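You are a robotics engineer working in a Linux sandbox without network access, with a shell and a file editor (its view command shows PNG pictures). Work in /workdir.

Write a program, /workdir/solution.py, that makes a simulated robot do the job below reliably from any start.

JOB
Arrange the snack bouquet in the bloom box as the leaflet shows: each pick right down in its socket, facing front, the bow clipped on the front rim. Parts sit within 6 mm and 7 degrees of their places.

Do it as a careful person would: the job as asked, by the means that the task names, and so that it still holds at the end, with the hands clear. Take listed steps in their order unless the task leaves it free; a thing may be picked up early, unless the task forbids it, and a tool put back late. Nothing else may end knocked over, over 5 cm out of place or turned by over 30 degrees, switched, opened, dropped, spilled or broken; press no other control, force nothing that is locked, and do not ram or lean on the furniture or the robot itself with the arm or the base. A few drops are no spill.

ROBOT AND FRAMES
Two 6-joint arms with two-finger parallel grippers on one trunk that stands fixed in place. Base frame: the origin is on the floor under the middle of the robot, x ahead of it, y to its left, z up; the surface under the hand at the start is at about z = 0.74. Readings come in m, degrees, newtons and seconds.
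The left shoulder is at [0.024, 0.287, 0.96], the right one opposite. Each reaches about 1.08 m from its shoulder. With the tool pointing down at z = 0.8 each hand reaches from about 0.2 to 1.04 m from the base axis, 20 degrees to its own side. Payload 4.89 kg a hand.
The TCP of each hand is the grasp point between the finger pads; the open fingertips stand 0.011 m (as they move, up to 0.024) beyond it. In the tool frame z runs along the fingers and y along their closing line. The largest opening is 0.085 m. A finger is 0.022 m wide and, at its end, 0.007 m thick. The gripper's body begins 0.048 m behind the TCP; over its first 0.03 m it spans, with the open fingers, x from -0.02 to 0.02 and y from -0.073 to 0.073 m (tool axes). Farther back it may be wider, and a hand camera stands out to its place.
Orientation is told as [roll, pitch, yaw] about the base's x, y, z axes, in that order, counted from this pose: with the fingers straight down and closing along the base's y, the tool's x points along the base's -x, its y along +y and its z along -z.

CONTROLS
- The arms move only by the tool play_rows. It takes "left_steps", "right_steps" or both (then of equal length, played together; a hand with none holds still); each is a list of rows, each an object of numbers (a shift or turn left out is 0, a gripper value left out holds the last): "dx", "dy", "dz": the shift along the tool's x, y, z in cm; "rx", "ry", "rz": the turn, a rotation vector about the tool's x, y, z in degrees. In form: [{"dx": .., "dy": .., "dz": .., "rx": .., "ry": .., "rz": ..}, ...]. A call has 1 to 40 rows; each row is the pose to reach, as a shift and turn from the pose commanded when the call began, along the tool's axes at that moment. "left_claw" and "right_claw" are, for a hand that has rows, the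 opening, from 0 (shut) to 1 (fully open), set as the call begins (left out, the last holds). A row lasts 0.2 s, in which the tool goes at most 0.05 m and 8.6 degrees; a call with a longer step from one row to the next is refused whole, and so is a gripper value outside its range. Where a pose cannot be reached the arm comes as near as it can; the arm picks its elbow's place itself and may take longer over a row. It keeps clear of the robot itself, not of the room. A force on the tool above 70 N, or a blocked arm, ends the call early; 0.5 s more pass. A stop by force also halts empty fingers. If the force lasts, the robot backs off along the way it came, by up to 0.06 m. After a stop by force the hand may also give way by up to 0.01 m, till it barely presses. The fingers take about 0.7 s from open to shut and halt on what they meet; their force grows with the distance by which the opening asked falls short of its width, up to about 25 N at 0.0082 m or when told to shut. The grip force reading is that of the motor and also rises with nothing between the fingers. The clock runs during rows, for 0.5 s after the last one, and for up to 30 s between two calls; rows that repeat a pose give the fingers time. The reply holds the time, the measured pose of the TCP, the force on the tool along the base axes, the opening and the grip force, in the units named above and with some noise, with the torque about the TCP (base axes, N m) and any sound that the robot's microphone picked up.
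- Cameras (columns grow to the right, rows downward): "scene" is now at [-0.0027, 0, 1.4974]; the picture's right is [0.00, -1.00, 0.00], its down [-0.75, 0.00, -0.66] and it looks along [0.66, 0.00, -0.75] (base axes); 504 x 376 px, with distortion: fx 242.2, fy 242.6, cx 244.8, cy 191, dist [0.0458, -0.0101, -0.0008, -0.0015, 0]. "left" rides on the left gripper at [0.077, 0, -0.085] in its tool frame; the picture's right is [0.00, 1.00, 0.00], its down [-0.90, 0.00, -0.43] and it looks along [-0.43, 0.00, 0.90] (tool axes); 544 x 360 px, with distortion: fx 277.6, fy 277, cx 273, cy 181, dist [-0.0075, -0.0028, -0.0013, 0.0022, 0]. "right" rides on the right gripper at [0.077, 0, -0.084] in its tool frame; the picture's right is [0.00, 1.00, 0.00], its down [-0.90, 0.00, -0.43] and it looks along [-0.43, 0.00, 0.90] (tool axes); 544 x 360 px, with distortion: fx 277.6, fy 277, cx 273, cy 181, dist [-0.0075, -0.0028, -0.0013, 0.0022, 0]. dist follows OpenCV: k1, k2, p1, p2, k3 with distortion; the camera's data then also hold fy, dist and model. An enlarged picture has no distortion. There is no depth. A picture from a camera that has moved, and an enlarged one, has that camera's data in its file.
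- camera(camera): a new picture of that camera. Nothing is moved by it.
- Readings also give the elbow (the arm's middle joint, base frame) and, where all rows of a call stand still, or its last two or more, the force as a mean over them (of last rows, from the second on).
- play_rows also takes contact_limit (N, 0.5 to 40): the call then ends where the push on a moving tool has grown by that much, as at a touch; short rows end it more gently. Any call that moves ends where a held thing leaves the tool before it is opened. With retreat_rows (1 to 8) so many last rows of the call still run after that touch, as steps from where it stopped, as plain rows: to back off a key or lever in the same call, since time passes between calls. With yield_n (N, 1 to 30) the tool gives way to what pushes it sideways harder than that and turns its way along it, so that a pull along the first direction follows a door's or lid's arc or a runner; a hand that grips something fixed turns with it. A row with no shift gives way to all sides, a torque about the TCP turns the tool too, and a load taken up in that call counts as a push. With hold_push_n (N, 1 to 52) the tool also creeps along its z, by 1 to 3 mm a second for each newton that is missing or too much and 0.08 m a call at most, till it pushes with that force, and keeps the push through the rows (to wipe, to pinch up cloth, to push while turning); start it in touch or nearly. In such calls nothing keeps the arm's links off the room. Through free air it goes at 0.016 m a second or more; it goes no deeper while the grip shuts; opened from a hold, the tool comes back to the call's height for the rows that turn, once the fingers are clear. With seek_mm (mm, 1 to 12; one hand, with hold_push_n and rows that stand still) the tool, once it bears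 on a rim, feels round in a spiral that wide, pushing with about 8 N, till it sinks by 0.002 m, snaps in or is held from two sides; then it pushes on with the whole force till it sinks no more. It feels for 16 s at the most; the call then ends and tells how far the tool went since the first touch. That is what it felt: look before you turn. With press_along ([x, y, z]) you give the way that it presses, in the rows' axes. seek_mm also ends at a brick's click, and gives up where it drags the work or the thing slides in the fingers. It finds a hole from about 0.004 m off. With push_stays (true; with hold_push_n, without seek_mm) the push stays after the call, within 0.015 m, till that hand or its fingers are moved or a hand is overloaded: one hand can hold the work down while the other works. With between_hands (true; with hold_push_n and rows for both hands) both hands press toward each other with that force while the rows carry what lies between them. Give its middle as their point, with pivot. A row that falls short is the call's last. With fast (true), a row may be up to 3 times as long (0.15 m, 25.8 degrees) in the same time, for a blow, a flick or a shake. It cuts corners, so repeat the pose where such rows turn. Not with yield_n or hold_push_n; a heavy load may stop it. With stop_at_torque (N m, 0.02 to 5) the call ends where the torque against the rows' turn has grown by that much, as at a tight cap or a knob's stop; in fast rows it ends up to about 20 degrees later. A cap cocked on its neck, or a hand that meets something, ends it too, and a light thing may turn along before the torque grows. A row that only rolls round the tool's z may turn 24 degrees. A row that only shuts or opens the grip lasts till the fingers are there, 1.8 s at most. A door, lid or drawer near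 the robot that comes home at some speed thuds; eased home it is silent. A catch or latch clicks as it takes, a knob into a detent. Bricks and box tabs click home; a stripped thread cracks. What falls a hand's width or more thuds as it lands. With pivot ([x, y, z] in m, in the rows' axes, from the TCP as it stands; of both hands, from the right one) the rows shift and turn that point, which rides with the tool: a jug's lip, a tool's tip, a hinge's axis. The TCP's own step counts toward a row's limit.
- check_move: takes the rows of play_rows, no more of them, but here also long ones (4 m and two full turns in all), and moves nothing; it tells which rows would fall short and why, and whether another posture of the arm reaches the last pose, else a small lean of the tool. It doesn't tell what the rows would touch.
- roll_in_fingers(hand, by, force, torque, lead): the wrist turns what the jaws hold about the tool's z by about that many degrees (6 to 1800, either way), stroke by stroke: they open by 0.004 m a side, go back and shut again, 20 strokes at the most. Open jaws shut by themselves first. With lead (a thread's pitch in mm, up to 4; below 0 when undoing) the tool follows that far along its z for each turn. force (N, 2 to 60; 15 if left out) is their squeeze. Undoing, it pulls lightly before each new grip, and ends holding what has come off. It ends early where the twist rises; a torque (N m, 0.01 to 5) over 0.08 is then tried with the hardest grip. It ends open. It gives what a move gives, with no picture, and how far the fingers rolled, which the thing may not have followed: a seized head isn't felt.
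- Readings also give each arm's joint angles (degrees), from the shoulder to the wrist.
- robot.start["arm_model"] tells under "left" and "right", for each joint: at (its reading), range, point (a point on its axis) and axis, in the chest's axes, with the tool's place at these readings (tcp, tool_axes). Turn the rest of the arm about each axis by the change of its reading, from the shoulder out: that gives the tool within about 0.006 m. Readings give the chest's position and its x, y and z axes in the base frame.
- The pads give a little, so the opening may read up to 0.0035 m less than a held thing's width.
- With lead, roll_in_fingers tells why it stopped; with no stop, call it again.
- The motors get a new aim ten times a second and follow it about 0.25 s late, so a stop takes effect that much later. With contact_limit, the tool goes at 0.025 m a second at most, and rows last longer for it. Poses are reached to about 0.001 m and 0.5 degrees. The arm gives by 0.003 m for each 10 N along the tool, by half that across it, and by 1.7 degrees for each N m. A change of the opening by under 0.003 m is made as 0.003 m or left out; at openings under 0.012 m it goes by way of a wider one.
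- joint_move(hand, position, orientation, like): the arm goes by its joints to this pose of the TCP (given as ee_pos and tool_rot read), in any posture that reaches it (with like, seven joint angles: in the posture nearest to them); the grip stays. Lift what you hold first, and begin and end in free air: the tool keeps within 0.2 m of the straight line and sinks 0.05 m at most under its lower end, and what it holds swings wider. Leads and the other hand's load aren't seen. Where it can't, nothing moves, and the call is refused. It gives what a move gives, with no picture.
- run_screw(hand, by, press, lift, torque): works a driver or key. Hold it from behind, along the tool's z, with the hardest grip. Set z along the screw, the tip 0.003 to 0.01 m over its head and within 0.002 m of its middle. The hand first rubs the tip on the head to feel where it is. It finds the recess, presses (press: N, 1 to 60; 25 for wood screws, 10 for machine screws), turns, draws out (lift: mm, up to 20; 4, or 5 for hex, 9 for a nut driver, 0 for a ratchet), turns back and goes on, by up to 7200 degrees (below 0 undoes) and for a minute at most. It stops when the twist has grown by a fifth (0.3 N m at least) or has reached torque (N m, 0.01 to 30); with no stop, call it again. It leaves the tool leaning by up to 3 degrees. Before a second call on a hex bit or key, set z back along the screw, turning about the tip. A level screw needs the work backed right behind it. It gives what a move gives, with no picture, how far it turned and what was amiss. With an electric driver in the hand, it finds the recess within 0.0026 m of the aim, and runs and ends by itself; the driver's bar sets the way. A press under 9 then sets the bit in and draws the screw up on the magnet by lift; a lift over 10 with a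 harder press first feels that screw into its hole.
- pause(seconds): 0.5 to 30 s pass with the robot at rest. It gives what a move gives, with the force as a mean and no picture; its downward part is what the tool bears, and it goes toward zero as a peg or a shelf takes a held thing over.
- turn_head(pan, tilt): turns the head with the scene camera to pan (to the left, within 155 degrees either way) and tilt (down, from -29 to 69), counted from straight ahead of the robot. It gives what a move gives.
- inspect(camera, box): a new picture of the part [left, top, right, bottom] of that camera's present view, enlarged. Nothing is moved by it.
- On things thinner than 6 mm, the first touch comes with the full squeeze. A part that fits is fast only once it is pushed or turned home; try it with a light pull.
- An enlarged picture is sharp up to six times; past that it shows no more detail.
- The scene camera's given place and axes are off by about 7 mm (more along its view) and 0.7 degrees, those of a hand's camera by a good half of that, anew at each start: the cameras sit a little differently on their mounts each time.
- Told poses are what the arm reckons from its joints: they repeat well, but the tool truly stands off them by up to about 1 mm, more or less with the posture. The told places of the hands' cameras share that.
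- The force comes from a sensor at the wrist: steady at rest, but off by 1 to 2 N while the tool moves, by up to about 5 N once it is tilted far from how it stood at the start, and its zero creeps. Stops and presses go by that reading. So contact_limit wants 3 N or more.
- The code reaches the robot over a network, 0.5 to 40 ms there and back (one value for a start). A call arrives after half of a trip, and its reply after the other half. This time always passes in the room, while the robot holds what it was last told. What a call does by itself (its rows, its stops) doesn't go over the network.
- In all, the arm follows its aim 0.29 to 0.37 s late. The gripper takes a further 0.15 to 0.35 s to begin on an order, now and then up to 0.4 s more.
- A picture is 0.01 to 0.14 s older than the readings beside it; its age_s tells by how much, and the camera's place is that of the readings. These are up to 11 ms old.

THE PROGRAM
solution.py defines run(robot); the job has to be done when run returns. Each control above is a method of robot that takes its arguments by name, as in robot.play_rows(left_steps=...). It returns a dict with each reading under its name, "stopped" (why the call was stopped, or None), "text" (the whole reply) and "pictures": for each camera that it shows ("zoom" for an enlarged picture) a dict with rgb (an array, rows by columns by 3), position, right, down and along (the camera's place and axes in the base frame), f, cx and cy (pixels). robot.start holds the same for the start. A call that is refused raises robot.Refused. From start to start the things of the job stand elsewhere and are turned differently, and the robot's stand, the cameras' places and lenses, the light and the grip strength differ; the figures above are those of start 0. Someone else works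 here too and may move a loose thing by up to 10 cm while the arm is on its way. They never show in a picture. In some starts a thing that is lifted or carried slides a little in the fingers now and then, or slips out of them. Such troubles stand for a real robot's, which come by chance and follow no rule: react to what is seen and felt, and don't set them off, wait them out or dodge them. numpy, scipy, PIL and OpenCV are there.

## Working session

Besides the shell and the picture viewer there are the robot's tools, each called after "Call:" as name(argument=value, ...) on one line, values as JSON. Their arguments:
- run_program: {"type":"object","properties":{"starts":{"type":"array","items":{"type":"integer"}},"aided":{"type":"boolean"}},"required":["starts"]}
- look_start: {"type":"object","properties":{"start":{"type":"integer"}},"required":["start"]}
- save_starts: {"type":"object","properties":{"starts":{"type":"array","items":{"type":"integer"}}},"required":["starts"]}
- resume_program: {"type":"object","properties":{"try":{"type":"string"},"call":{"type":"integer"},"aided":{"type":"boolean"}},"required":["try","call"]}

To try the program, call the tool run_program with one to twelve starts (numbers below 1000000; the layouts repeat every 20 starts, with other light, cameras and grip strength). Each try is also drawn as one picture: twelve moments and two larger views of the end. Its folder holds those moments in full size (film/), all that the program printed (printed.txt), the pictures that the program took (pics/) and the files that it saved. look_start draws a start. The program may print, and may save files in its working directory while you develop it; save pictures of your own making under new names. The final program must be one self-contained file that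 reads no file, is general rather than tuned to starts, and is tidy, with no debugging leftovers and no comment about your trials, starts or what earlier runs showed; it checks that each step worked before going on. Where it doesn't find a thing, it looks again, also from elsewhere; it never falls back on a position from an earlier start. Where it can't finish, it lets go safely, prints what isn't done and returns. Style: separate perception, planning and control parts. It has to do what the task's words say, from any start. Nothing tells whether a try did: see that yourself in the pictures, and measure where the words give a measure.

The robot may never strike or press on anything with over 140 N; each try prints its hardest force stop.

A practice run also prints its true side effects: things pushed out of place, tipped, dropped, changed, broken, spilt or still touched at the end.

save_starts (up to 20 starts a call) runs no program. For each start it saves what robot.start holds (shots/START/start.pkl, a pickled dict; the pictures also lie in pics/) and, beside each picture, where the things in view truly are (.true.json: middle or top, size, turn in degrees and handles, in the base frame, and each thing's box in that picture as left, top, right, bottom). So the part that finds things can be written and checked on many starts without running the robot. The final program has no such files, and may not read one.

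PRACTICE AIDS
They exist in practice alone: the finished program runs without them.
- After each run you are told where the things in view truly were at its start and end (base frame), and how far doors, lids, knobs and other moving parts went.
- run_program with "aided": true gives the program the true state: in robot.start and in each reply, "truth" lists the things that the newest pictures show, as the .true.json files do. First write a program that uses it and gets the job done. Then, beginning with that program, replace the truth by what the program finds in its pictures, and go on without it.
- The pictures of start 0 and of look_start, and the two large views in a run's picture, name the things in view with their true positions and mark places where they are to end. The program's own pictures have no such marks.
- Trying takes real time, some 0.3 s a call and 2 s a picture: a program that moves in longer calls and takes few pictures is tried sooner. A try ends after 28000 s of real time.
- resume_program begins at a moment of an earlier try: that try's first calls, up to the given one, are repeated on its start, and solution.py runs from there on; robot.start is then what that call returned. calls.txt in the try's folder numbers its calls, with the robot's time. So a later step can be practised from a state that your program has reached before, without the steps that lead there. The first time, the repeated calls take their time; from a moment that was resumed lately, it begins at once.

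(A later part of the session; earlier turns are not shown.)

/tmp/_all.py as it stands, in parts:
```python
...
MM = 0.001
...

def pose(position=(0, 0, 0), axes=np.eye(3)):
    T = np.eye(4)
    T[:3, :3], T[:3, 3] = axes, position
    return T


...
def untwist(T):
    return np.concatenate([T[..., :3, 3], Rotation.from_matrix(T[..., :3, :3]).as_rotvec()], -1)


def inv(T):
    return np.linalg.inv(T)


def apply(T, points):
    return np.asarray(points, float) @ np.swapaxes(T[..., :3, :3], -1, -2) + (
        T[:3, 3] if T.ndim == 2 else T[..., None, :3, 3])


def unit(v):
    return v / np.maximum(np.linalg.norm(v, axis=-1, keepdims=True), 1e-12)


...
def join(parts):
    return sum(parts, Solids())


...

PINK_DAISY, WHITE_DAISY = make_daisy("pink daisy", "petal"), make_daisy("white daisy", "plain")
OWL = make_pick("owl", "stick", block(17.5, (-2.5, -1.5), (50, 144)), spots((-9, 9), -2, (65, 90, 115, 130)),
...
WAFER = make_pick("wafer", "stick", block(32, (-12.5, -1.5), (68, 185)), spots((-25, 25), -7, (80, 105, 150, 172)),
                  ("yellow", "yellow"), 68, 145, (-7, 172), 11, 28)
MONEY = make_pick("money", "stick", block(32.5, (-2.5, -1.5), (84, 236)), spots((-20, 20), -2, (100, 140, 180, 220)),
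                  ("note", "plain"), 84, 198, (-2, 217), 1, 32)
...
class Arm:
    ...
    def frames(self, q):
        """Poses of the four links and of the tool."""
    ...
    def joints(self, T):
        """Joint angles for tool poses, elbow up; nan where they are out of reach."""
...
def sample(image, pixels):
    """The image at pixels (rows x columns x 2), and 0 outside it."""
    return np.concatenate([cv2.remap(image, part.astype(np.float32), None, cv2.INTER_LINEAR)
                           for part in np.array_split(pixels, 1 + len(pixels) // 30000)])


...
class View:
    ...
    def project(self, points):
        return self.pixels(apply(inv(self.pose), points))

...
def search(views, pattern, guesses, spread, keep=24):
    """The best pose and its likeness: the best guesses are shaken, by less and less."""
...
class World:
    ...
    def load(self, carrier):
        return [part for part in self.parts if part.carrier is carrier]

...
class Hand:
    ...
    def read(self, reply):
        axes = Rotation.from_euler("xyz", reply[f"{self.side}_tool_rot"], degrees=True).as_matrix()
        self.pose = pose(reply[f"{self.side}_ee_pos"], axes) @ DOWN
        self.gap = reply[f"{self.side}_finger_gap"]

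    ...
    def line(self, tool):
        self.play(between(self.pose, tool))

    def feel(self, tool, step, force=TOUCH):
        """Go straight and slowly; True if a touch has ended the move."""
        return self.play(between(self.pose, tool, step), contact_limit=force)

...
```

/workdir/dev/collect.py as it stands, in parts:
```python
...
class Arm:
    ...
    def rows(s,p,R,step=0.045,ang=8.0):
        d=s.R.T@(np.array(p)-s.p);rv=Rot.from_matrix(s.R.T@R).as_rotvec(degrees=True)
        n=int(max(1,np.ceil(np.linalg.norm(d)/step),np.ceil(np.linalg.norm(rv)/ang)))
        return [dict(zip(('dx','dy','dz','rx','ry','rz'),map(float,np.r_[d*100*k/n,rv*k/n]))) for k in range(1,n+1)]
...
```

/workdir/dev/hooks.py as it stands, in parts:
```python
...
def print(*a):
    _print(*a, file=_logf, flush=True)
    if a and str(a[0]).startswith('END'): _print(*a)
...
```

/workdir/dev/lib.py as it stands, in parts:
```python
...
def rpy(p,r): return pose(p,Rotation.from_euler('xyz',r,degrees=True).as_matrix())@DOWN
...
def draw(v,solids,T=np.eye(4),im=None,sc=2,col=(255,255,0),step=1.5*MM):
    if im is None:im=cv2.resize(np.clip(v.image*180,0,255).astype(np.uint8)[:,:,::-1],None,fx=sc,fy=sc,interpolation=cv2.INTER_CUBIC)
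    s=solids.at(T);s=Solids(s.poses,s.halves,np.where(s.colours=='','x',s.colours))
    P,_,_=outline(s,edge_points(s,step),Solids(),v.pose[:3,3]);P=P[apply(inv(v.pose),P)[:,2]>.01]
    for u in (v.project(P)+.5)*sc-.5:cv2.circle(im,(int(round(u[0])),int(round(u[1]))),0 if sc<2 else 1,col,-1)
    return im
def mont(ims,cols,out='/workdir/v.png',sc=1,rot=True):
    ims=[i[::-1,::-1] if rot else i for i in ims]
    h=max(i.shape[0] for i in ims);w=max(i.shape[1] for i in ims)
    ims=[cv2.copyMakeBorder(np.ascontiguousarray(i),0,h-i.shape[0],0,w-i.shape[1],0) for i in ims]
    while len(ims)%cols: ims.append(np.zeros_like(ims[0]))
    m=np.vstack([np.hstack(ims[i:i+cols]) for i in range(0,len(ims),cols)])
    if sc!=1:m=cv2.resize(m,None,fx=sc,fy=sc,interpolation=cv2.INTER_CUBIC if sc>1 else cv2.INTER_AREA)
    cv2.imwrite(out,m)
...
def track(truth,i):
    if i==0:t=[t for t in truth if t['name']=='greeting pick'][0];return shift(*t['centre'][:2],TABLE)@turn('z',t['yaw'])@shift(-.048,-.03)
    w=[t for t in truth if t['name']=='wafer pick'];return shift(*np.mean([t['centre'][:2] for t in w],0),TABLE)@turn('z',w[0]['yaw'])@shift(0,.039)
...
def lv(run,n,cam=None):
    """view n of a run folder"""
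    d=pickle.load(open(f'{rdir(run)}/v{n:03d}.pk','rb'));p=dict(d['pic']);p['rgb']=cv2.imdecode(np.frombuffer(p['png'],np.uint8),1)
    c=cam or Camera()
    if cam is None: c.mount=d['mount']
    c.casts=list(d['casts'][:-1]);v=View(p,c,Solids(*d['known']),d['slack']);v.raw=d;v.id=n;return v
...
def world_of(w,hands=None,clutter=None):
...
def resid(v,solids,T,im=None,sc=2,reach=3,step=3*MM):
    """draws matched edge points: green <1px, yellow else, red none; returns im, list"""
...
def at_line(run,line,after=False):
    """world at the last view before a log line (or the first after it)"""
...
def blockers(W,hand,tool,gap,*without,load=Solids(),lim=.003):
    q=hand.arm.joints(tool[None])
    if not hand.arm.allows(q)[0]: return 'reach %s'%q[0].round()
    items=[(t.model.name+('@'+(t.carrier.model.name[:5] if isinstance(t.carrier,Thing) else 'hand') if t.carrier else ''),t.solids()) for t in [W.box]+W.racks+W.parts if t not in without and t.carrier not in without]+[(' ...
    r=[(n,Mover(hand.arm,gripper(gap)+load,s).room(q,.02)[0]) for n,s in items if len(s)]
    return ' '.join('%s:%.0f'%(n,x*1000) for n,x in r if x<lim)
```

```bash
cd /workdir && sed -n 300,322p runs/020_start22/log.txt | grep -v "EXC in" | sed 's/  */ /g' | cut -c1-150; cat > /tmp/a.py <<'E'
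exec(open('/workdir/dev/lib.py').read())
ims=[]
for n in (103,104,105,108,109,110,141,142,143):
    v=lv('020_start22',n); 
    W=world_of(pickle.load(open(f'/workdir/runs/020_start22/v{ {103:106,104:106,105:106,108:111,109:111,110:111}.get(n,144):03d}.pk','rb'))['world'],v.raw['hands'])
    p=[p for h in W.hands for p in W.load(h)][0]
    ims.append(resid(v,WAFER.solids,p.pose,sc=1,step=MM)[0])
mont(ims,3,sc=.85,rot=False)
E
python3 /tmp/a.py
```

```text
 1153 c476 fit v116-116 -> Fit([560.83 -42.99 740. ] -62.2 sh 0.77 n 273) 
 1156 c478 fit v117-117 -> Fit([560.67 -43.79 740. ] -62.2 sh 0.79 n 237) 
 1163 c482 force [0.6 0. 0.8]
 1170 c484 force [ 0.3 0.3 -0.4]
 1175 c485 touch, left [ 0.38 -0.18 5.22] F [0.9, -0.2, 1.6] gap 0.0108
 1177 c486 SOUND thud
 1181 c487 fill coconut
 1181 c487 take left coconut
 1187 c490 fit v118-118 -> Fit([530.75 173.71 740. ] -86.6 sh 0.78 n 126) 
 1198 c494 closed left 14.1 33.0 [1.2, -0.5, 1.0]
 1202 c495 set_in left coconut
 1206 c497 gauge left coconut
 1217 c503 fit v119-121 -> Fit([378.88 -1.25 829.97] -89.7 sh 0.73 n 142) 
 1217 c503 fit v119-121 -> Fit([378.87 -1.12 829.98] -89.6 sh 0.73 n 142) 
 1217 c503 fit v119-121 -> Fit([378.72 -0.65 828.84] -89.9 sh 0.72 n 142) 
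 1217 c503 fit v119-121 -> Fit([378.86 -1.16 829.98] -89.4 sh 0.74 n 144) 
 1217 c503 gauge moved [ 0.87 -1.31 -0.54] [-0.63 0.21 0.66] gap 14.1
 1226 c507 fit v122-122 -> Fit([560.49 -42.85 740. ] -62.1 sh 0.78 n 221) 
 1232 c511 fit v123-123 -> Fit([560.27 -44.17 740. ] -62.0 sh 0.82 n 222) 
 1239 c515 force [ 1.4 -0.6 0.3]
 1247 c517 force [ 0.5 -0.2 3.8]
 1251 c518 touch, left [ 1.84 -0.71 8.11] F [1.8, -0.9, 0.6] gap 0.0141
 1256 c520 fill coconut
```

View /workdir/v.png

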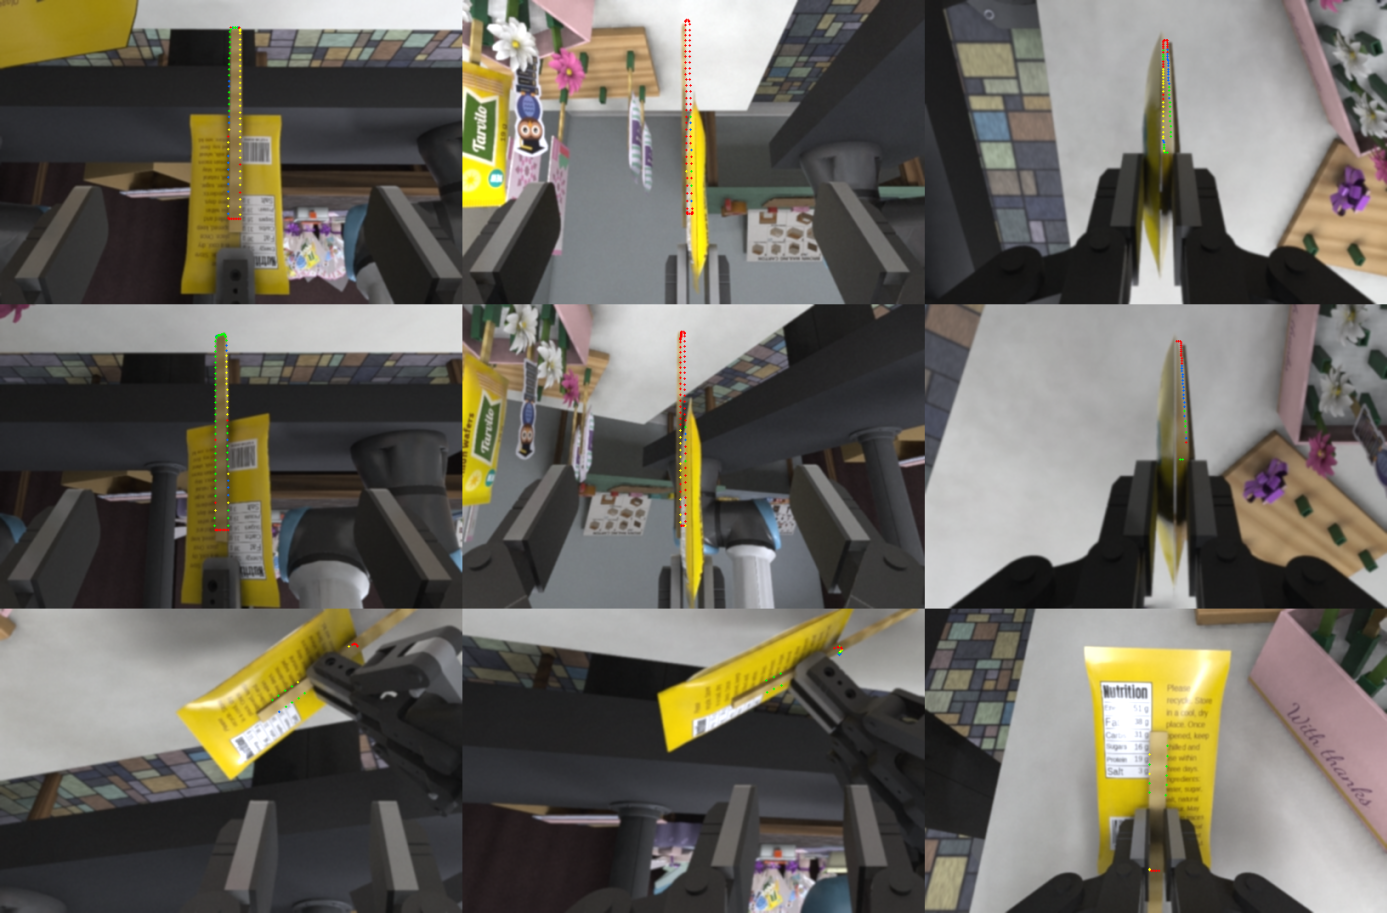

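```bash
cd /workdir && cat > dev/gauges.py <<'E'
"""index of gauge view triples: (run, first view, kind, side, local before, local after)"""
exec(open('/workdir/dev/lib.py').read())
out=[]
for r in sorted(glob.glob('/workdir/runs/0[2-9]*')):
    L=open(r+'/log.txt').read().split('\n')
    for i,l in enumerate(L):
        if 'gauge moved' in l:
            m=re.search(r'fit v(\d+)-(\d+) .* sh ([\d.]+)',L[i-1]);a,b=int(m[1]),int(m[2])
            try: d0=pickle.load(open(f'{r}/v{b:03d}.pk','rb'));d1=pickle.load(open(f'{r}/v{b+1:03d}.pk','rb'))
            except Exception: continue
            t0=[t for t in d0['world']['things'] if t[2] in('left','right')];t1=[t for t in d1['world']['things'] if t[2] in('left','right')]
            if not t0 or not t1 or t0[0][2]!=t1[0][2]: continue
            nxt=' '.join(L[i+1:i+9]);ok='Trouble' not in nxt
            out.append(dict(run=r,a=a,b=b,kind=t0[0][0],side=t0[0][2],before=t0[0][1],after=t1[0][1],share=float(m[3]),ok=ok,line=i+1,hand=d0['hands'][t0[0][2]]))
pickle.dump(out,open('/workdir/dev/gauges.pk','wb'));print(len(out))
E
python3 dev/gauges.py; cat > /tmp/a.py <<'E'
exec(open('/workdir/dev/lib.py').read())
G=pickle.load(open('dev/gauges.pk','rb'));rows=[[],[]]
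for k in ('pink daisy','white daisy','owl','greeting','coconut','wafer','money'):
    best=[(0,None),(0,None)]
    for g in G:
        if g['kind']!=k or not g['ok'] or g['share']<.6: continue
        T=g['hand'][0]@g['after']
        for n in range(g['a'],g['b']):
            p=pickle.load(open(f"{g['run']}/v{n:03d}.pk",'rb'))['pic'];c=unit(p['position']-apply(T,(0,0,.06)))@T[:3,1]
            s=int(c>0)
            if abs(c)>best[s][0]:best[s]=(abs(c),(g['run'],n,T))
    for s in (0,1):
        im=np.zeros((720,216,3),np.uint8)
        if best[s][1]:
            r,n,T=best[s][1];v=lv(r,n);X,Z=np.meshgrid((np.arange(216)-108)/2.7,(660-np.arange(720))/2.7)
            y=-2 if s or k in('owl','greeting','money') else -7
            P=np.stack([X*(1-2*s),X*0+y,Z],-1)*MM;im=np.clip(sample(v.image,v.project(apply(T,P.reshape(-1,3))).reshape(720,216,2))*180,0,255).astype(np.uint8)[:,:,::-1].copy()
            for z in range(0,241,20):cv2.line(im,(0,int(660-z*2.7)),(8,int(660-z*2.7)),(0,255,0));cv2.putText(im,str(z),(8,int(663-z*2.7)),0,.3,(0,255,0))
            for x in range(-30,31,10):cv2.line(im,(int(108+x*2.7),670),(int(108+x*2.7),680),(0,255,0))
        rows[s].append(im[:685])
cv2.imwrite('v.png',np.vstack([np.hstack(r) for r in rows]))
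E
python3 /tmp/a.py
```

```text
197
```

View /workdir/v.png

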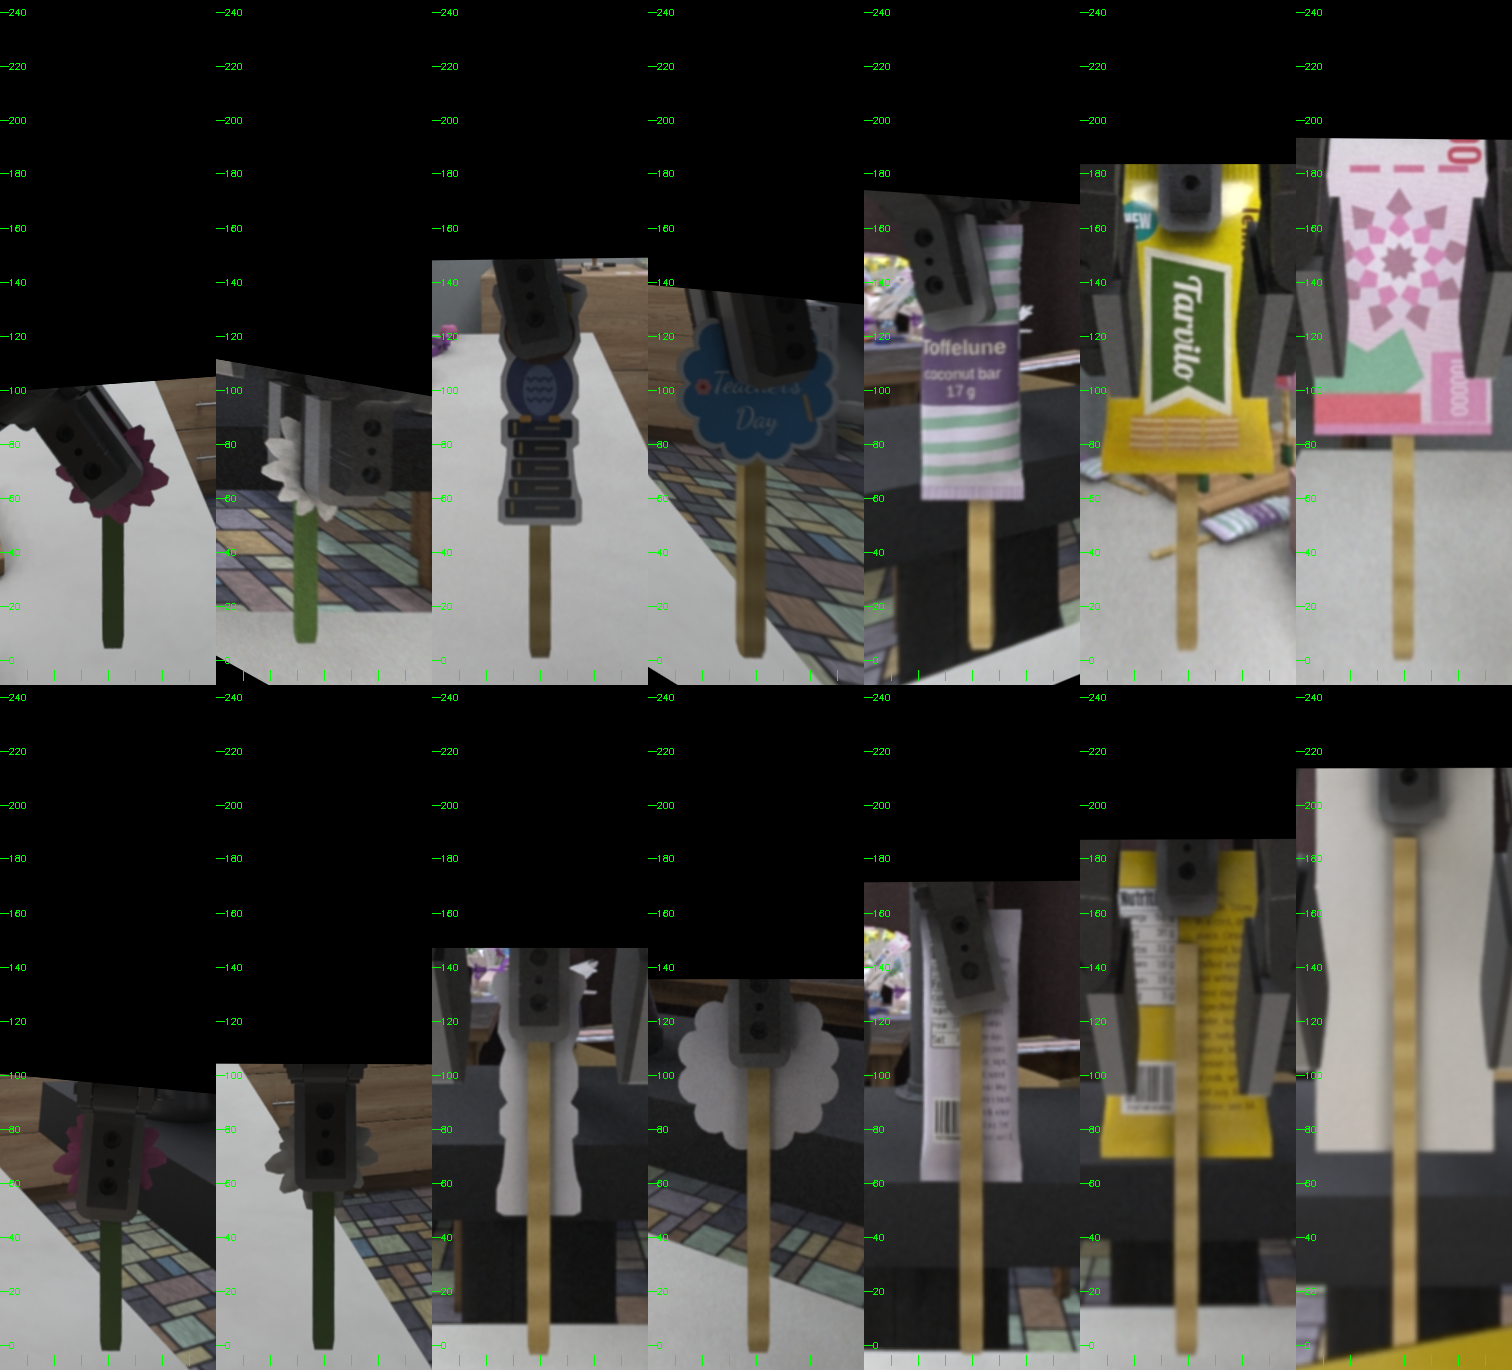

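```bash
cd /workdir && cat > /tmp/a.py <<'E'
exec(open('/workdir/dev/lib.py').read())
G=pickle.load(open('dev/gauges.pk','rb'));ims=[]
for g in G:
    if abs(g['before'][1,0])>.7 and g['kind']!='bow':
        d=untwist(inv(g['before'])@g['after']);print(g['run'][-2:],g['line'],g['kind'],g['a'],g['share'],g['ok'],(d[:3]*1000).round(),np.degrees(d[3:]).round(),round(g['hand'][1]*1000,1))
E
python3 /tmp/a.py; f(){ sed -n "$2p" runs/020_start$1/log.txt | grep -v "EXC in" | sed 's/  */ /g' | cut -c1-150; echo ...; }; f 34 72,118
```

```text
22 360 wafer 141 0.6 False [ 1. -2.  6.] [-10.   1.   2.] 8.0
22 373 wafer 144 0.76 False [-1.  0.  8.] [-11.   2.   0.] 8.0
22 387 wafer 147 0.68 False [  1.  -6. -14.] [-14.  -0.   2.] 8.0
22 401 wafer 150 0.62 False [ 0. -0.  1.] [-0. -0.  1.] 8.0
22 415 wafer 153 0.55 False [-1.  0. -5.] [ 0.  1. -0.] 8.0
22 430 wafer 156 0.72 False [-0.  0. -1.] [0. 0. 0.] 8.0
22 446 wafer 159 0.72 False [-0. -1.  5.] [-1.  0.  0.] 8.0
22 459 wafer 162 0.51 False [ 0. -0.  4.] [-0. -1.  1.] 8.0
22 498 wafer 172 0.6 False [-2.  1.  2.] [ 0.  3. -0.] 8.0
22 511 wafer 175 0.67 False [ 2. -1. -5.] [-1. -3.  0.] 8.0
22 526 wafer 178 0.65 False [-0.  0. -1.] [-0.  0.  0.] 8.0
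22 541 wafer 181 0.6 False [-0.  0. -1.] [ 0. -1. -0.] 8.0
22 554 wafer 184 0.73 False [ 0. -1.  1.] [-1.  0. -0.] 8.0
22 567 wafer 187 0.67 False [-0.  0. -1.] [-0.  0. -0.] 8.0
22 580 wafer 190 0.77 False [-0.  0.  0.] [-1. -0. -1.] 8.0
22 605 wafer 193 0.66 False [ 1. -1.  2.] [-1. -1.  1.] 8.0
22 619 wafer 196 0.76 False [-0.  0. -1.] [ 0.  0. -1.] 8.0
22 633 wafer 199 0.72 False [ 0. -0.  4.] [-1.  0. -1.] 8.0
22 646 wafer 202 0.72 False [-0. -1. -4.] [-1. -1. -1.] 8.0
22 659 wafer 205 0.54 False [-0.  0. -8.] [-1.  0. -1.] 8.0
22 673 wafer 208 0.82 False [ 0. -0.  8.] [-0. -0. -0.] 8.0
22 688 wafer 211 0.56 False [-0. -0. -3.] [-1.  0.  0.] 8.0
22 703 wafer 214 0.75 False [ 0. -0.  2.] [-1. -0.  0.] 8.0
22 730 wafer 217 0.63 False [ 0. -0. -1.] [-1. -1. -0.] 8.0
27 828 money 293 0.44 False [-2.  6. -7.] [ 6. -1. -1.] 4.8
27 841 money 296 0.5 False [-1.  4. -6.] [7. 1. 1.] 4.1
27 854 money 299 0.55 False [ 1. -1. -0.] [-1. -0.  0.] 4.1
27 867 money 302 0.49 False [ 4.  3. -4.] [4. 1. 3.] 4.1
27 880 money 305 0.52 False [-6. -1.  1.] [-2.  1.  2.] 4.1
34 174 white daisy 78 0.41 False [-2. -4. 23.] [-14.  -1.  -1.] 4.1
 383 c163 fit v45-45 -> Fit([629.13 50.6 740. ] 66.0 sh 0.83 n 96) 
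 390 c167 force [-0.3 0.5 1. ]
 398 c169 force [-0.7 2.2 5.7]
 403 c170 touch, left [-5.47 -0.17 7.63] F [0.3, 2.1, 2.7] gap 0.0078
 408 c172 hunt white daisy
 427 c180 find_lying v46-48 white daisy -> (<[ 670. -359. 770.] -159> 0.732) [4s]
 427 c180 fill white daisy
 427 c180 pick_up white daisy
 427 c180 study white daisy
 450 c186 find_lying v49-51 white daisy -> (<[ 669. -360. 771.] -159> 0.740) [4s]
 450 c186 fit v49-51 -> Fit([ 668.48 -358.04 772.02] -159.9 sh 0.83 n 221) 
 450 c186 plan_rescue white daisy -> (right <[ 0. 20. 45.] 90> 0.008 0.016) 
 472 c191 closed right 4.1000000000000005 25.4 [-0.6, 0.5, 2.3]
 477 c192 hand_over right white daisy
 482 c194 gauge right white daisy
 490 c199 fit v53-55 -> Fit([447.79 -46.52 859.63] -149.9 sh 0.67 n 78) 
 490 c199 fit v53-55 -> Fit([447.04 -44.76 857.63] -149.4 sh 0.71 n 83) 
 490 c199 fit v53-55 -> Fit([446.98 -44.7 857.45] -149.3 sh 0.70 n 83) 
 490 c199 fit v53-55 -> Fit([446.9 -44.61 857.46] -149.0 sh 0.72 n 84) 
 490 c199 gauge moved [-1.08 -5.18 -0.34] [0.44 0.04 1.34] gap 4.1000000000000005
 509 c205 STOP stopped in row 4 (right hand): the held thing left the tool; the commanded pose is now the measured one
Trouble: stopped in row 4 (right hand): the held thing left the tool; the commanded pose is now the measured one.
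 516 c208 closed right 0.0 23.4 [0.1, -0.7, 0.0]
 516 c208 lose white daisy
 516 c208 hunt white daisy
 534 c216 find_lying v56-58 white daisy -> (<[481. -10. 742.] 118> 0.759) [4s]
 534 c216 fill white daisy
 534 c216 pick_up white daisy
 534 c216 study white daisy
 552 c222 find_lying v59-61 white daisy -> (<[481. -10. 747.] 117> 0.782) [5s]
 552 c222 fit v59-61 -> Fit([483.46 -8.47 743.45] 117.8 sh 0.81 n 133) 
 552 c222 plan_rescue white daisy -> (right <[ 0. -19. 32.] 180> 0.008 0.022) 
 569 c226 touch, left [-0.1 -0.41 1.93] F [0.2, 0.2, 1.9] gap 0.0218
 572 c228 closed right 4.1000000000000005 25.4 [-0.2, 0.2, 1.3]
 576 c229 hand_over right white daisy
 582 c230 gauge right white daisy
 589 c235 fit v63-65 -> Fit([422.42 -80.82 858.84] 0.7 sh 0.11 n 11) 
 589 c235 fit v63-65 -> Fit([419.12 -89.56 855.5 ] 0.7 sh 0.36 n 21) 
 589 c235 fit v63-65 -> Fit([420.59 -92.18 851.33] 1.8 sh 0.39 n 20) 
 589 c235 fit v63-65 -> Fit([419.06 -89.64 855.57] 0.7 sh 0.38 n 22) 
Trouble: the white daisy is not to be seen in the hand.
 591 c236 closed right 4.1000000000000005 25.2 [-0.4, 0.1, 0.1]
...
```

```bash
cd /workdir && cat > /tmp/a.py <<'E'
exec(open('/workdir/dev/lib.py').read())
ims=[]
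for r,a,k in (('34',53,WHITE_DAISY),('34',63,WHITE_DAISY),('27',293,MONEY)):
  for n in range(a,a+3):
    v=lv('020_start'+r,n); W=world_of(v.raw['world'],v.raw['hands'])
    p=[p for h in W.hands for p in W.load(h)][0]
    ims.append(draw(v,k.solids,p.pose,sc=1,step=3*MM))
mont(ims,3,sc=.8,rot=False)
E
python3 /tmp/a.py
```

```text
(no output)
```

View /workdir/v.png

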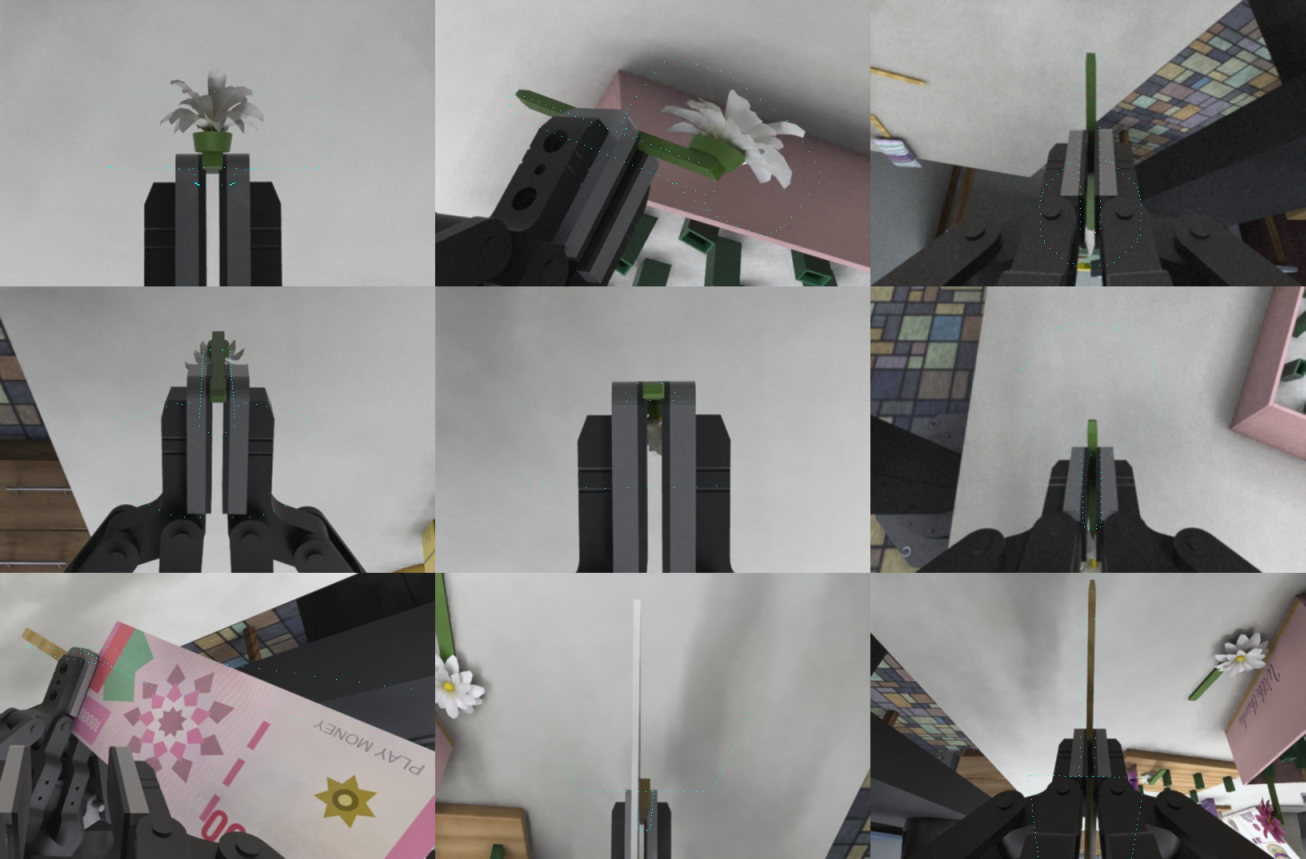

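```bash
cd /workdir && f(){ sed -n "$2p" runs/020_start$1/log.txt | grep -v "EXC in" | sed 's/  */ /g' | cut -c1-150; echo ...; }; f 20 340,368; f 34 480,545;  f 36 430,452; f 5 326,346
```

```text
 1752 c736 fit v153-153 -> Fit([723.51 -48.53 827.25] 37.8 sh 0.00 n 0) 
 1752 c736 fit v153-153 -> Fit([723.51 -48.55 830.25] 37.8 sh 0.00 n 0) 
 1752 c736 fit v153-153 -> Fit([723.51 -48.58 833.25] 37.8 sh 0.00 n 0) 
 1752 c736 fit v153-153 -> Fit([723.5 -48.61 836.24] 37.8 sh 0.00 n 0) 
 1752 c736 find_slid v153-153 bow -> Fit([723.53 -48.36 821.39] 38.5 sh 0.95 n 36) 
 1752 c736 height 13.384379312439298
 1764 c739 press_down right bow
 1764 c740 fit v154-154 -> Fit([722.76 -49.91 805.39] 38.4 sh 0.09 n 4) 
 1764 c740 fit v154-154 -> Fit([724.31 -48.66 809.02] 38.1 sh 0.09 n 4) 
 1764 c740 fit v154-154 -> Fit([724.43 -48.38 815.02] 38.0 sh 0.48 n 20) 
 1764 c740 fit v154-154 -> Fit([724.25 -48.18 816.33] 38.5 sh 0.90 n 37) 
 1764 c740 fit v154-154 -> Fit([724.28 -48.21 816.51] 38.4 sh 0.90 n 37) 
 1764 c740 fit v154-154 -> Fit([724.31 -48.24 816.69] 38.4 sh 0.90 n 37) 
 1764 c740 fit v154-154 -> Fit([724.08 -48.88 823.08] 38.3 sh 0.03 n 1) 
 1764 c740 find_slid v154-154 bow -> Fit([724.25 -48.18 816.33] 38.5 sh 0.90 n 37) 
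 1764 c740 height 8.330231955878231
 1767 c742 closed right 0.0 19.9 [0.3, -1.5, -2.0]
 1777 c744 STOP stopped in row 2 (right hand): the force on the tool passed its limit at 70 N (the readings are from after the stop); the commanded po
Trouble: stopped in row 2 (right hand): the force on the tool passed its limit at 70 N (the readings are from after the stop); the commanded pose is n
 1777 c744 hunt bow
 1777 c744 audit 
 1796 c755 fit v155-158 -> Fit([688.3 -5.62 740. ] 38.8 sh 0.89 n 577) 
 1796 c755 hunt bow
 1796 c755 audit 
 1817 c765 fit v159-162 -> Fit([688.21 -5.5 740. ] 38.8 sh 0.90 n 590) 
 1817 c765 finish 
...
 2169 c866 gauge moved [-0.37 0.91 0.12] [-2.42 0.35 0.49] gap 57.0
 2183 c871 fit v214-214 -> Fit([628.92 50.04 740. ] 65.9 sh 0.85 n 127) 
 2186 c873 fit v215-215 -> Fit([628.97 50.75 740. ] 66.1 sh 0.95 n 41) 
 2196 c878 fit v216-216 -> Fit([678.51 28.26 822.22] 66.2 sh 0.95 n 36) 
 2196 c878 fit v216-216 -> Fit([678.54 28.26 822.35] 66.3 sh 0.95 n 36) 
 2196 c878 fit v216-216 -> Fit([678.57 28.25 822.49] 66.2 sh 0.95 n 36) 
 2196 c878 fit v216-216 -> Fit([678.61 28.5 827.5 ] 65.9 sh 0.00 n 0) 
 2196 c878 fit v216-216 -> Fit([678.64 28.51 830.5 ] 65.9 sh 0.00 n 0) 
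 2196 c878 fit v216-216 -> Fit([678.66 28.52 833.5 ] 65.9 sh 0.00 n 0) 
 2196 c878 fit v216-216 -> Fit([678.68 28.53 836.5 ] 65.9 sh 0.00 n 0) 
 2196 c878 find_slid v216-216 bow -> Fit([678.51 28.26 822.22] 66.2 sh 0.95 n 36) 
 2196 c878 height 14.214126113202274
Trouble: the bow did not go into its seat.
 2202 c881 closed right 57.0 28.5 [-3.0, 1.1, -2.1]
 2202 c881 fill bow
 2202 c881 set_in right bow
 2202 c881 route 5 0.15 1.3s [10.74 30. ]
 2215 c885 gauge right bow
 2227 c892 fit v217-219 -> Fit([415.69 -13.53 832.4 ] 29.8 sh 0.25 n 70) 
 2227 c892 fit v217-219 -> Fit([420.79 -1.45 830.31] 29.2 sh 0.58 n 150) 
 2227 c892 fit v217-219 -> Fit([420.77 -1.37 830.26] 29.2 sh 0.59 n 152) 
 2227 c892 fit v217-219 -> Fit([420.79 -1.45 830.3 ] 29.2 sh 0.62 n 151) 
 2227 c892 gauge moved [-0.03 -0.68 -0.01] [ 3.1 0.67 -0.89] gap 57.0
 2232 c893 route 5 0.15 0.2s [30. 30.]
 2243 c898 fit v220-220 -> Fit([630.71 50.32 740. ] 66.7 sh 0.06 n 9) 
Trouble: the bloom box is not where it was.
 2244 c899 closed right 57.0 28.5 [-0.6, -0.4, 1.6]
 2244 c899 find_again bloom box
 2244 c899 park left
 2244 c899 park right
 2249 c902 find_stand v221-221 bloom box -> (<[643. 54. 740.] 64> 0.003) 
 2264 c908 find_stand v222-224 bloom box -> (<[643. 42. 740.] 66> 0.034) 
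 2264 c908 fit v222-224 -> Fit([643.59 44.69 740. ] 66.4 sh 0.72 n 365) 
 2264 c908 fill bow
 2264 c908 set_in right bow
 2268 c909 gauge right bow
 2282 c916 fit v225-227 -> Fit([424.52 -11.8 828.4 ] 28.6 sh 0.23 n 60) 
 2282 c916 fit v225-227 -> Fit([419.86 -0.92 829.97] 32.9 sh 0.54 n 147) 
 2282 c916 fit v225-227 -> Fit([419.85 -0.9 829.89] 32.9 sh 0.55 n 149) 
 2282 c916 fit v225-227 -> Fit([419.87 -0.92 829.99] 32.9 sh 0.55 n 147) 
 2282 c916 gauge moved [ 0.03 -0.18 0.38] [-0.57 -0.48 2.6 ] gap 57.0
 2288 c917 route 5 0.15 0.3s [30. 30.]
 2298 c922 fit v228-228 -> Fit([643.15 44.41 740. ] 66.2 sh 0.84 n 125) 
 2301 c924 fit v229-229 -> Fit([643.64 44.98 740. ] 66.4 sh 1.00 n 43) 
 2310 c929 fit v230-230 -> Fit([693.46 23.73 821.34] 66.2 sh 0.95 n 36) 
 2310 c929 fit v230-230 -> Fit([693.49 23.71 821.49] 66.2 sh 0.95 n 36) 
 2310 c929 fit v230-230 -> Fit([693.52 23.7 821.64] 66.2 sh 0.95 n 36) 
 2310 c929 fit v230-230 -> Fit([693.62 23.67 827.7 ] 66.9 sh 0.00 n 0) 
 2310 c929 fit v230-230 -> Fit([693.63 23.66 830.7 ] 66.9 sh 0.00 n 0) 
 2310 c929 fit v230-230 -> Fit([693.64 23.65 833.7 ] 66.9 sh 0.00 n 0) 
 2310 c929 fit v230-230 -> Fit([693.66 23.64 836.7 ] 66.9 sh 0.00 n 0) 
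 2310 c929 find_slid v230-230 bow -> Fit([693.46 23.73 821.34] 66.2 sh 0.95 n 36) 
 2310 c929 height 13.339901857448154
 2322 c932 press_down right bow
 2322 c933 fit v231-231 -> Fit([693.58 23.16 805. ] 66.4 sh 0.00 n 0) 
 2322 c933 fit v231-231 -> Fit([693.36 22.82 810.01] 66.4 sh 0.07 n 3) 
 2322 c933 fit v231-231 -> Fit([693.74 23.57 814.13] 66.3 sh 0.12 n 5) 
 2322 c933 fit v231-231 -> Fit([693.82 23.51 819.09] 65.4 sh 0.47 n 19) 
 2322 c933 fit v231-231 -> Fit([693.5 23.6 820.49] 65.9 sh 0.90 n 37) 
 2322 c933 fit v231-231 -> Fit([693.52 23.58 820.65] 65.9 sh 0.90 n 37) 
 2322 c933 fit v231-231 -> Fit([693.55 23.56 820.81] 65.8 sh 0.90 n 37) 
 2322 c933 find_slid v231-231 bow -> Fit([693.5 23.6 820.49] 65.9 sh 0.90 n 37) 
...
 2053 c838 fit v186-186 -> Fit([561.5 -14.73 819.96] -18.4 sh 0.90 n 38) 
 2053 c838 fit v186-186 -> Fit([561.49 -14.78 820.15] -18.4 sh 0.90 n 38) 
 2053 c838 fit v186-186 -> Fit([561.49 -14.81 820.32] -18.4 sh 0.90 n 38) 
 2053 c838 fit v186-186 -> Fit([561.82 -14.93 825.9 ] -17.9 sh 0.05 n 2) 
 2053 c838 fit v186-186 -> Fit([561.13 -14.81 829.25] -17.9 sh 0.00 n 0) 
 2053 c838 fit v186-186 -> Fit([561.13 -14.81 832.25] -17.9 sh 0.00 n 0) 
 2053 c838 fit v186-186 -> Fit([561.13 -14.81 835.25] -17.9 sh 0.00 n 0) 
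 2053 c838 find_slid v186-186 bow -> Fit([561.5 -14.73 819.96] -18.4 sh 0.90 n 38) 
 2053 c838 height 11.96327201081715
 2057 c840 closed right 0.0 24.4 [-0.7, 1.1, -1.5]
 2066 c841 touch, left [ 4.92 1.27 23.4 ] F [-2.4, 0.7, 1.0] gap 0.0
 2071 c845 fit v187-187 -> Fit([561.87 -15.06 817.02] -17.9 sh 0.02 n 1) 
 2071 c845 fit v187-187 -> Fit([561.13 -14.81 819.96] -17.9 sh 0.00 n 0) 
 2071 c845 fit v187-187 -> Fit([561.13 -14.81 822.96] -17.9 sh 0.00 n 0) 
 2071 c845 fit v187-187 -> Fit([561.13 -14.81 825.96] -17.9 sh 0.00 n 0) 
 2071 c845 fit v187-187 -> Fit([561.13 -14.81 828.96] -17.9 sh 0.00 n 0) 
 2071 c845 fit v187-187 -> Fit([561.13 -14.81 831.96] -17.9 sh 0.00 n 0) 
 2071 c845 fit v187-187 -> Fit([561.13 -14.81 834.96] -17.9 sh 0.00 n 0) 
 2071 c845 find_slid v187-187 bow -> Fit([561.87 -15.06 817.02] -17.9 sh 0.02 n 1) 
 2071 c845 height 11.96327201081715
 2075 c847 closed right 0.0 23.6 [-1.1, 0.6, -1.7]
 2083 c848 touch, left [ 4.16 0.09 22.94] F [-4.1, 1.3, 2.9] gap 0.0
 2088 c851 hunt bow
...
 1658 c635 STOP stopped in row 6 (left hand): the held thing left the tool; the commanded pose is now the measured one
Trouble: stopped in row 6 (left hand): the held thing left the tool; the commanded pose is now the measured one.
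 1659 c636 closed left 0.0 34.4 [0.2, -0.1, -0.3]
 1659 c636 lose coconut
 1659 c636 hunt coconut
 1679 c643 find_lying v189-191 coconut -> (<[416. 201. 780.] -167> 0.604) [5s]
 1679 c643 fill coconut
 1679 c643 pick_up coconut
 1679 c643 study coconut
 1697 c649 find_lying v192-194 coconut -> (<[417. 200. 782.] -167> 0.707) [5s]
 1697 c649 fit v192-194 -> Fit([416.2 200.44 782.15] -165.9 sh 0.98 n 129) 
 1697 c649 plan_rescue coconut -> (right <[ 0. -25. 77.] 0> 0.038 0.052) 
 1726 c657 STOP stopped in row 25 (right hand): the arm was blocked (forearm on something outside); the commanded pose is now the measured one
Trouble: stopped in row 25 (right hand): the arm was blocked (forearm on something outside); the commanded pose is now the measured one.
 1730 c659 fill coconut
 1730 c659 take left coconut
 1745 c665 fit v196-196 -> Fit([548.6 193.78 740. ] -94.7 sh 0.79 n 131) 
...
```

```bash
cd /workdir
cat > solution.py <<'E'
import cv2
def run(robot):
    r=robot.pause(seconds=0.5);print(r['text'][:900])
    for i,(p,t) in enumerate(((0,50),(-35,45))):
        robot.turn_head(pan=p,tilt=t);robot.camera(camera='scene')
E
```

```text
(no output)
```

Call:
resume_program(try="020_start5", call=657, aided=true)

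```text
start 5: the program ran to its end; ended at 1729 s after 5 calls; force stops 0; side effects: none; picture: runs/021_start5/film.png
truly, at the start (base frame, m): bloom box middle [0.53, -0.046, 0.774], turned -155.0 degrees; pink daisy pick middle [0.516, -0.292, 0.801], turned -97.0 degrees; white daisy pick middle [0.587, -0.203, 0.801], turned -97.0 degrees; white daisy pick middle [0.576, -0.299, 0.801], turned -97.0 degrees; pink daisy pick middle [0.646, -0.21, 0.801], turned -97.0 degrees; owl pick middle [0.712, -0.218, 0.828], turned -97.0 degrees; greeting pick middle [0.641, -0.306, 0.823], turned -97.0 degrees; owl pick middle [0.701, -0.313, 0.828], turned -97.0 degrees; coconut pick middle [0.455, 0.25, 0.837], turned -95.0 degrees; wafer pick middle [0.514, 0.245, 0.848], turned -95.0 degrees; wafer pick middle [0.506, 0.149, 0.848], turned -95.0 degrees; coconut pick middle [0.447, 0.154, 0.837], turned -95.0 degrees; money pick middle [0.578, 0.24, 0.874], turned -95.0 degrees; money pick middle [0.57, 0.144, 0.874], turned -95.0 degrees; money pick middle [0.638, 0.235, 0.874], turned -95.0 degrees; clip-on bow middle [0.529, -0.196, 0.786], turned -97.0 degrees
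truly, at the end (base frame, m): bloom box middle [0.531, -0.042, 0.774], turned -157.0 degrees; white daisy pick middle [0.562, -0.167, 0.801], turned -95.0 degrees; pink daisy pick middle [0.444, -0.03, 0.826], turned -156.0 degrees; owl pick middle [0.467, -0.056, 0.847], turned -158.0 degrees; owl pick middle [0.586, -0.004, 0.847], turned -158.0 degrees; coconut pick middle [0.434, 0.124, 0.763], turned -167.0 degrees; wafer pick middle [0.57, -0.034, 0.869], turned -158.0 degrees; wafer pick middle [0.498, -0.065, 0.869], turned -155.0 degrees; coconut pick middle [0.447, 0.154, 0.837], turned -95.0 degrees; money pick middle [0.578, 0.24, 0.874], turned -95.0 degrees; money pick middle [0.57, 0.144, 0.874], turned -95.0 degrees; money pick middle [0.638, 0.235, 0.874], turned -95.0 degrees; clip-on bow middle [0.503, -0.161, 0.786], turned -95.0 degrees; snack rack middle [0.549, 0.194, 0.759], turned -95.0 degrees; trimmings rack middle [0.595, -0.219, 0.77], turned -95.0 degrees
time: 1726.6
left_ee_pos: [0.4002, 0.6205, 1.1199]
left_tool_rot: [0.1, 0.0, -0.1]
left_contact_force: [-0.1, 0.2, -0.3]
left_mean force: [-0.07, 0.19, 0.03]
left_ft_torque: [-0.01, -0.01, 0.01]
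left_finger_gap: 0.0853
left_finger_force: 0.0
left_joint angles: [-50.3, -16.5, 0.0, 107.3, 90.9, 90.1, -50.4]
left_elbow: [-0.0119, 0.3228, 1.3678]
right_ee_pos: [0.4371, 0.1213, 0.8101]
right_tool_rot: [1.3, 15.4, -76.2]
right_contact_force: [0.4, 0.6, -0.1]
right_mean force: [0.19, 0.62, -0.02]
right_ft_torque: [-0.1, 0.1, -0.01]
right_finger_gap: 0.0525
right_finger_force: 0.0
right_joint angles: [38.4, 33.2, 0.0, 103.6, 144.5, 76.6, 115.7]
right_elbow: [0.2381, -0.27, 1.3159]
chest position: [0.0, -0.0001, 0.96]
chest axes: [[1.0, 0.0, 0.0], [0.0, 1.0, 0.0], [0.0, 0.0, 1.0]]
head pan, tilt: [-22.4, 50.0]
hardest press of base, trunk or arm so far: 78 N
stops so far: 1
```

```bash
cd /workdir && ls runs/021_start5/pics runs/021_start5/film | head -30; python3 -c "
import cv2,glob,numpy as np
f=sorted(glob.glob('runs/021_start5/pics/*scene.png'));a=cv2.resize(cv2.imread(f[-1]),None,fx=1.4,fy=1.4);b=cv2.imread(sorted(glob.glob('runs/021_start5/film/*'))[-1]);b=cv2.resize(b,(int(b.shape[1]*a.shape[0]/b.shape[0]),a.shape[0]));cv2.imwrite('v.png',np.hstack([cv2.resize(cv2.imread(f[-2]),None,fx=1.4,fy=1.4),b]))"
cat > /tmp/a.py <<'E'
exec(open('/workdir/dev/lib.py').read())
W=at_line('020_start5',340);h=W.hands[1];T=rpy([0.4371, 0.1213, 0.8101],[1.3, 15.4, -76.2]);q=h.arm.joints(T);print(q,h.arm.frames(q)[:,:3,3]);print(blockers(W,h,T,.052,lim=.021))
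E
python3 /tmp/a.py
```

```text
runs/021_start5/film:
00_0s.png
01_54s.png
02_103s.png
03_174s.png
04_281s.png
05_439s.png
06_624s.png
07_878s.png
08_1094s.png
09_1353s.png
10_1587s.png
11_1729s.png

runs/021_start5/pics:
723_scene.json
723_scene.png
725_scene.json
725_scene.png
[ 38.39  33.18 103.63 144.56  76.59 115.67] [[ 0.06 -0.42  0.96]
 [ 0.24 -0.28  1.32]
 [ 0.45 -0.11  1.03]
 [ 0.37 -0.    1.03]
 [ 0.44  0.12  0.81]]
bloom box:20 flower rack:20 snack rack:19 bow@flowe:20 pink daisy@bloom:20 owl@bloom:20 pink daisy@bloom:20 white daisy@bloom:20 greeting@bloom:20 owl@bloom:20 wafer@bloom:20 money@snack:20 money@snack:20 coconut@snack:1 wafer@bloom:20 money@snack:20 coconut:14 clutter:20 table:20 trunk:20
```

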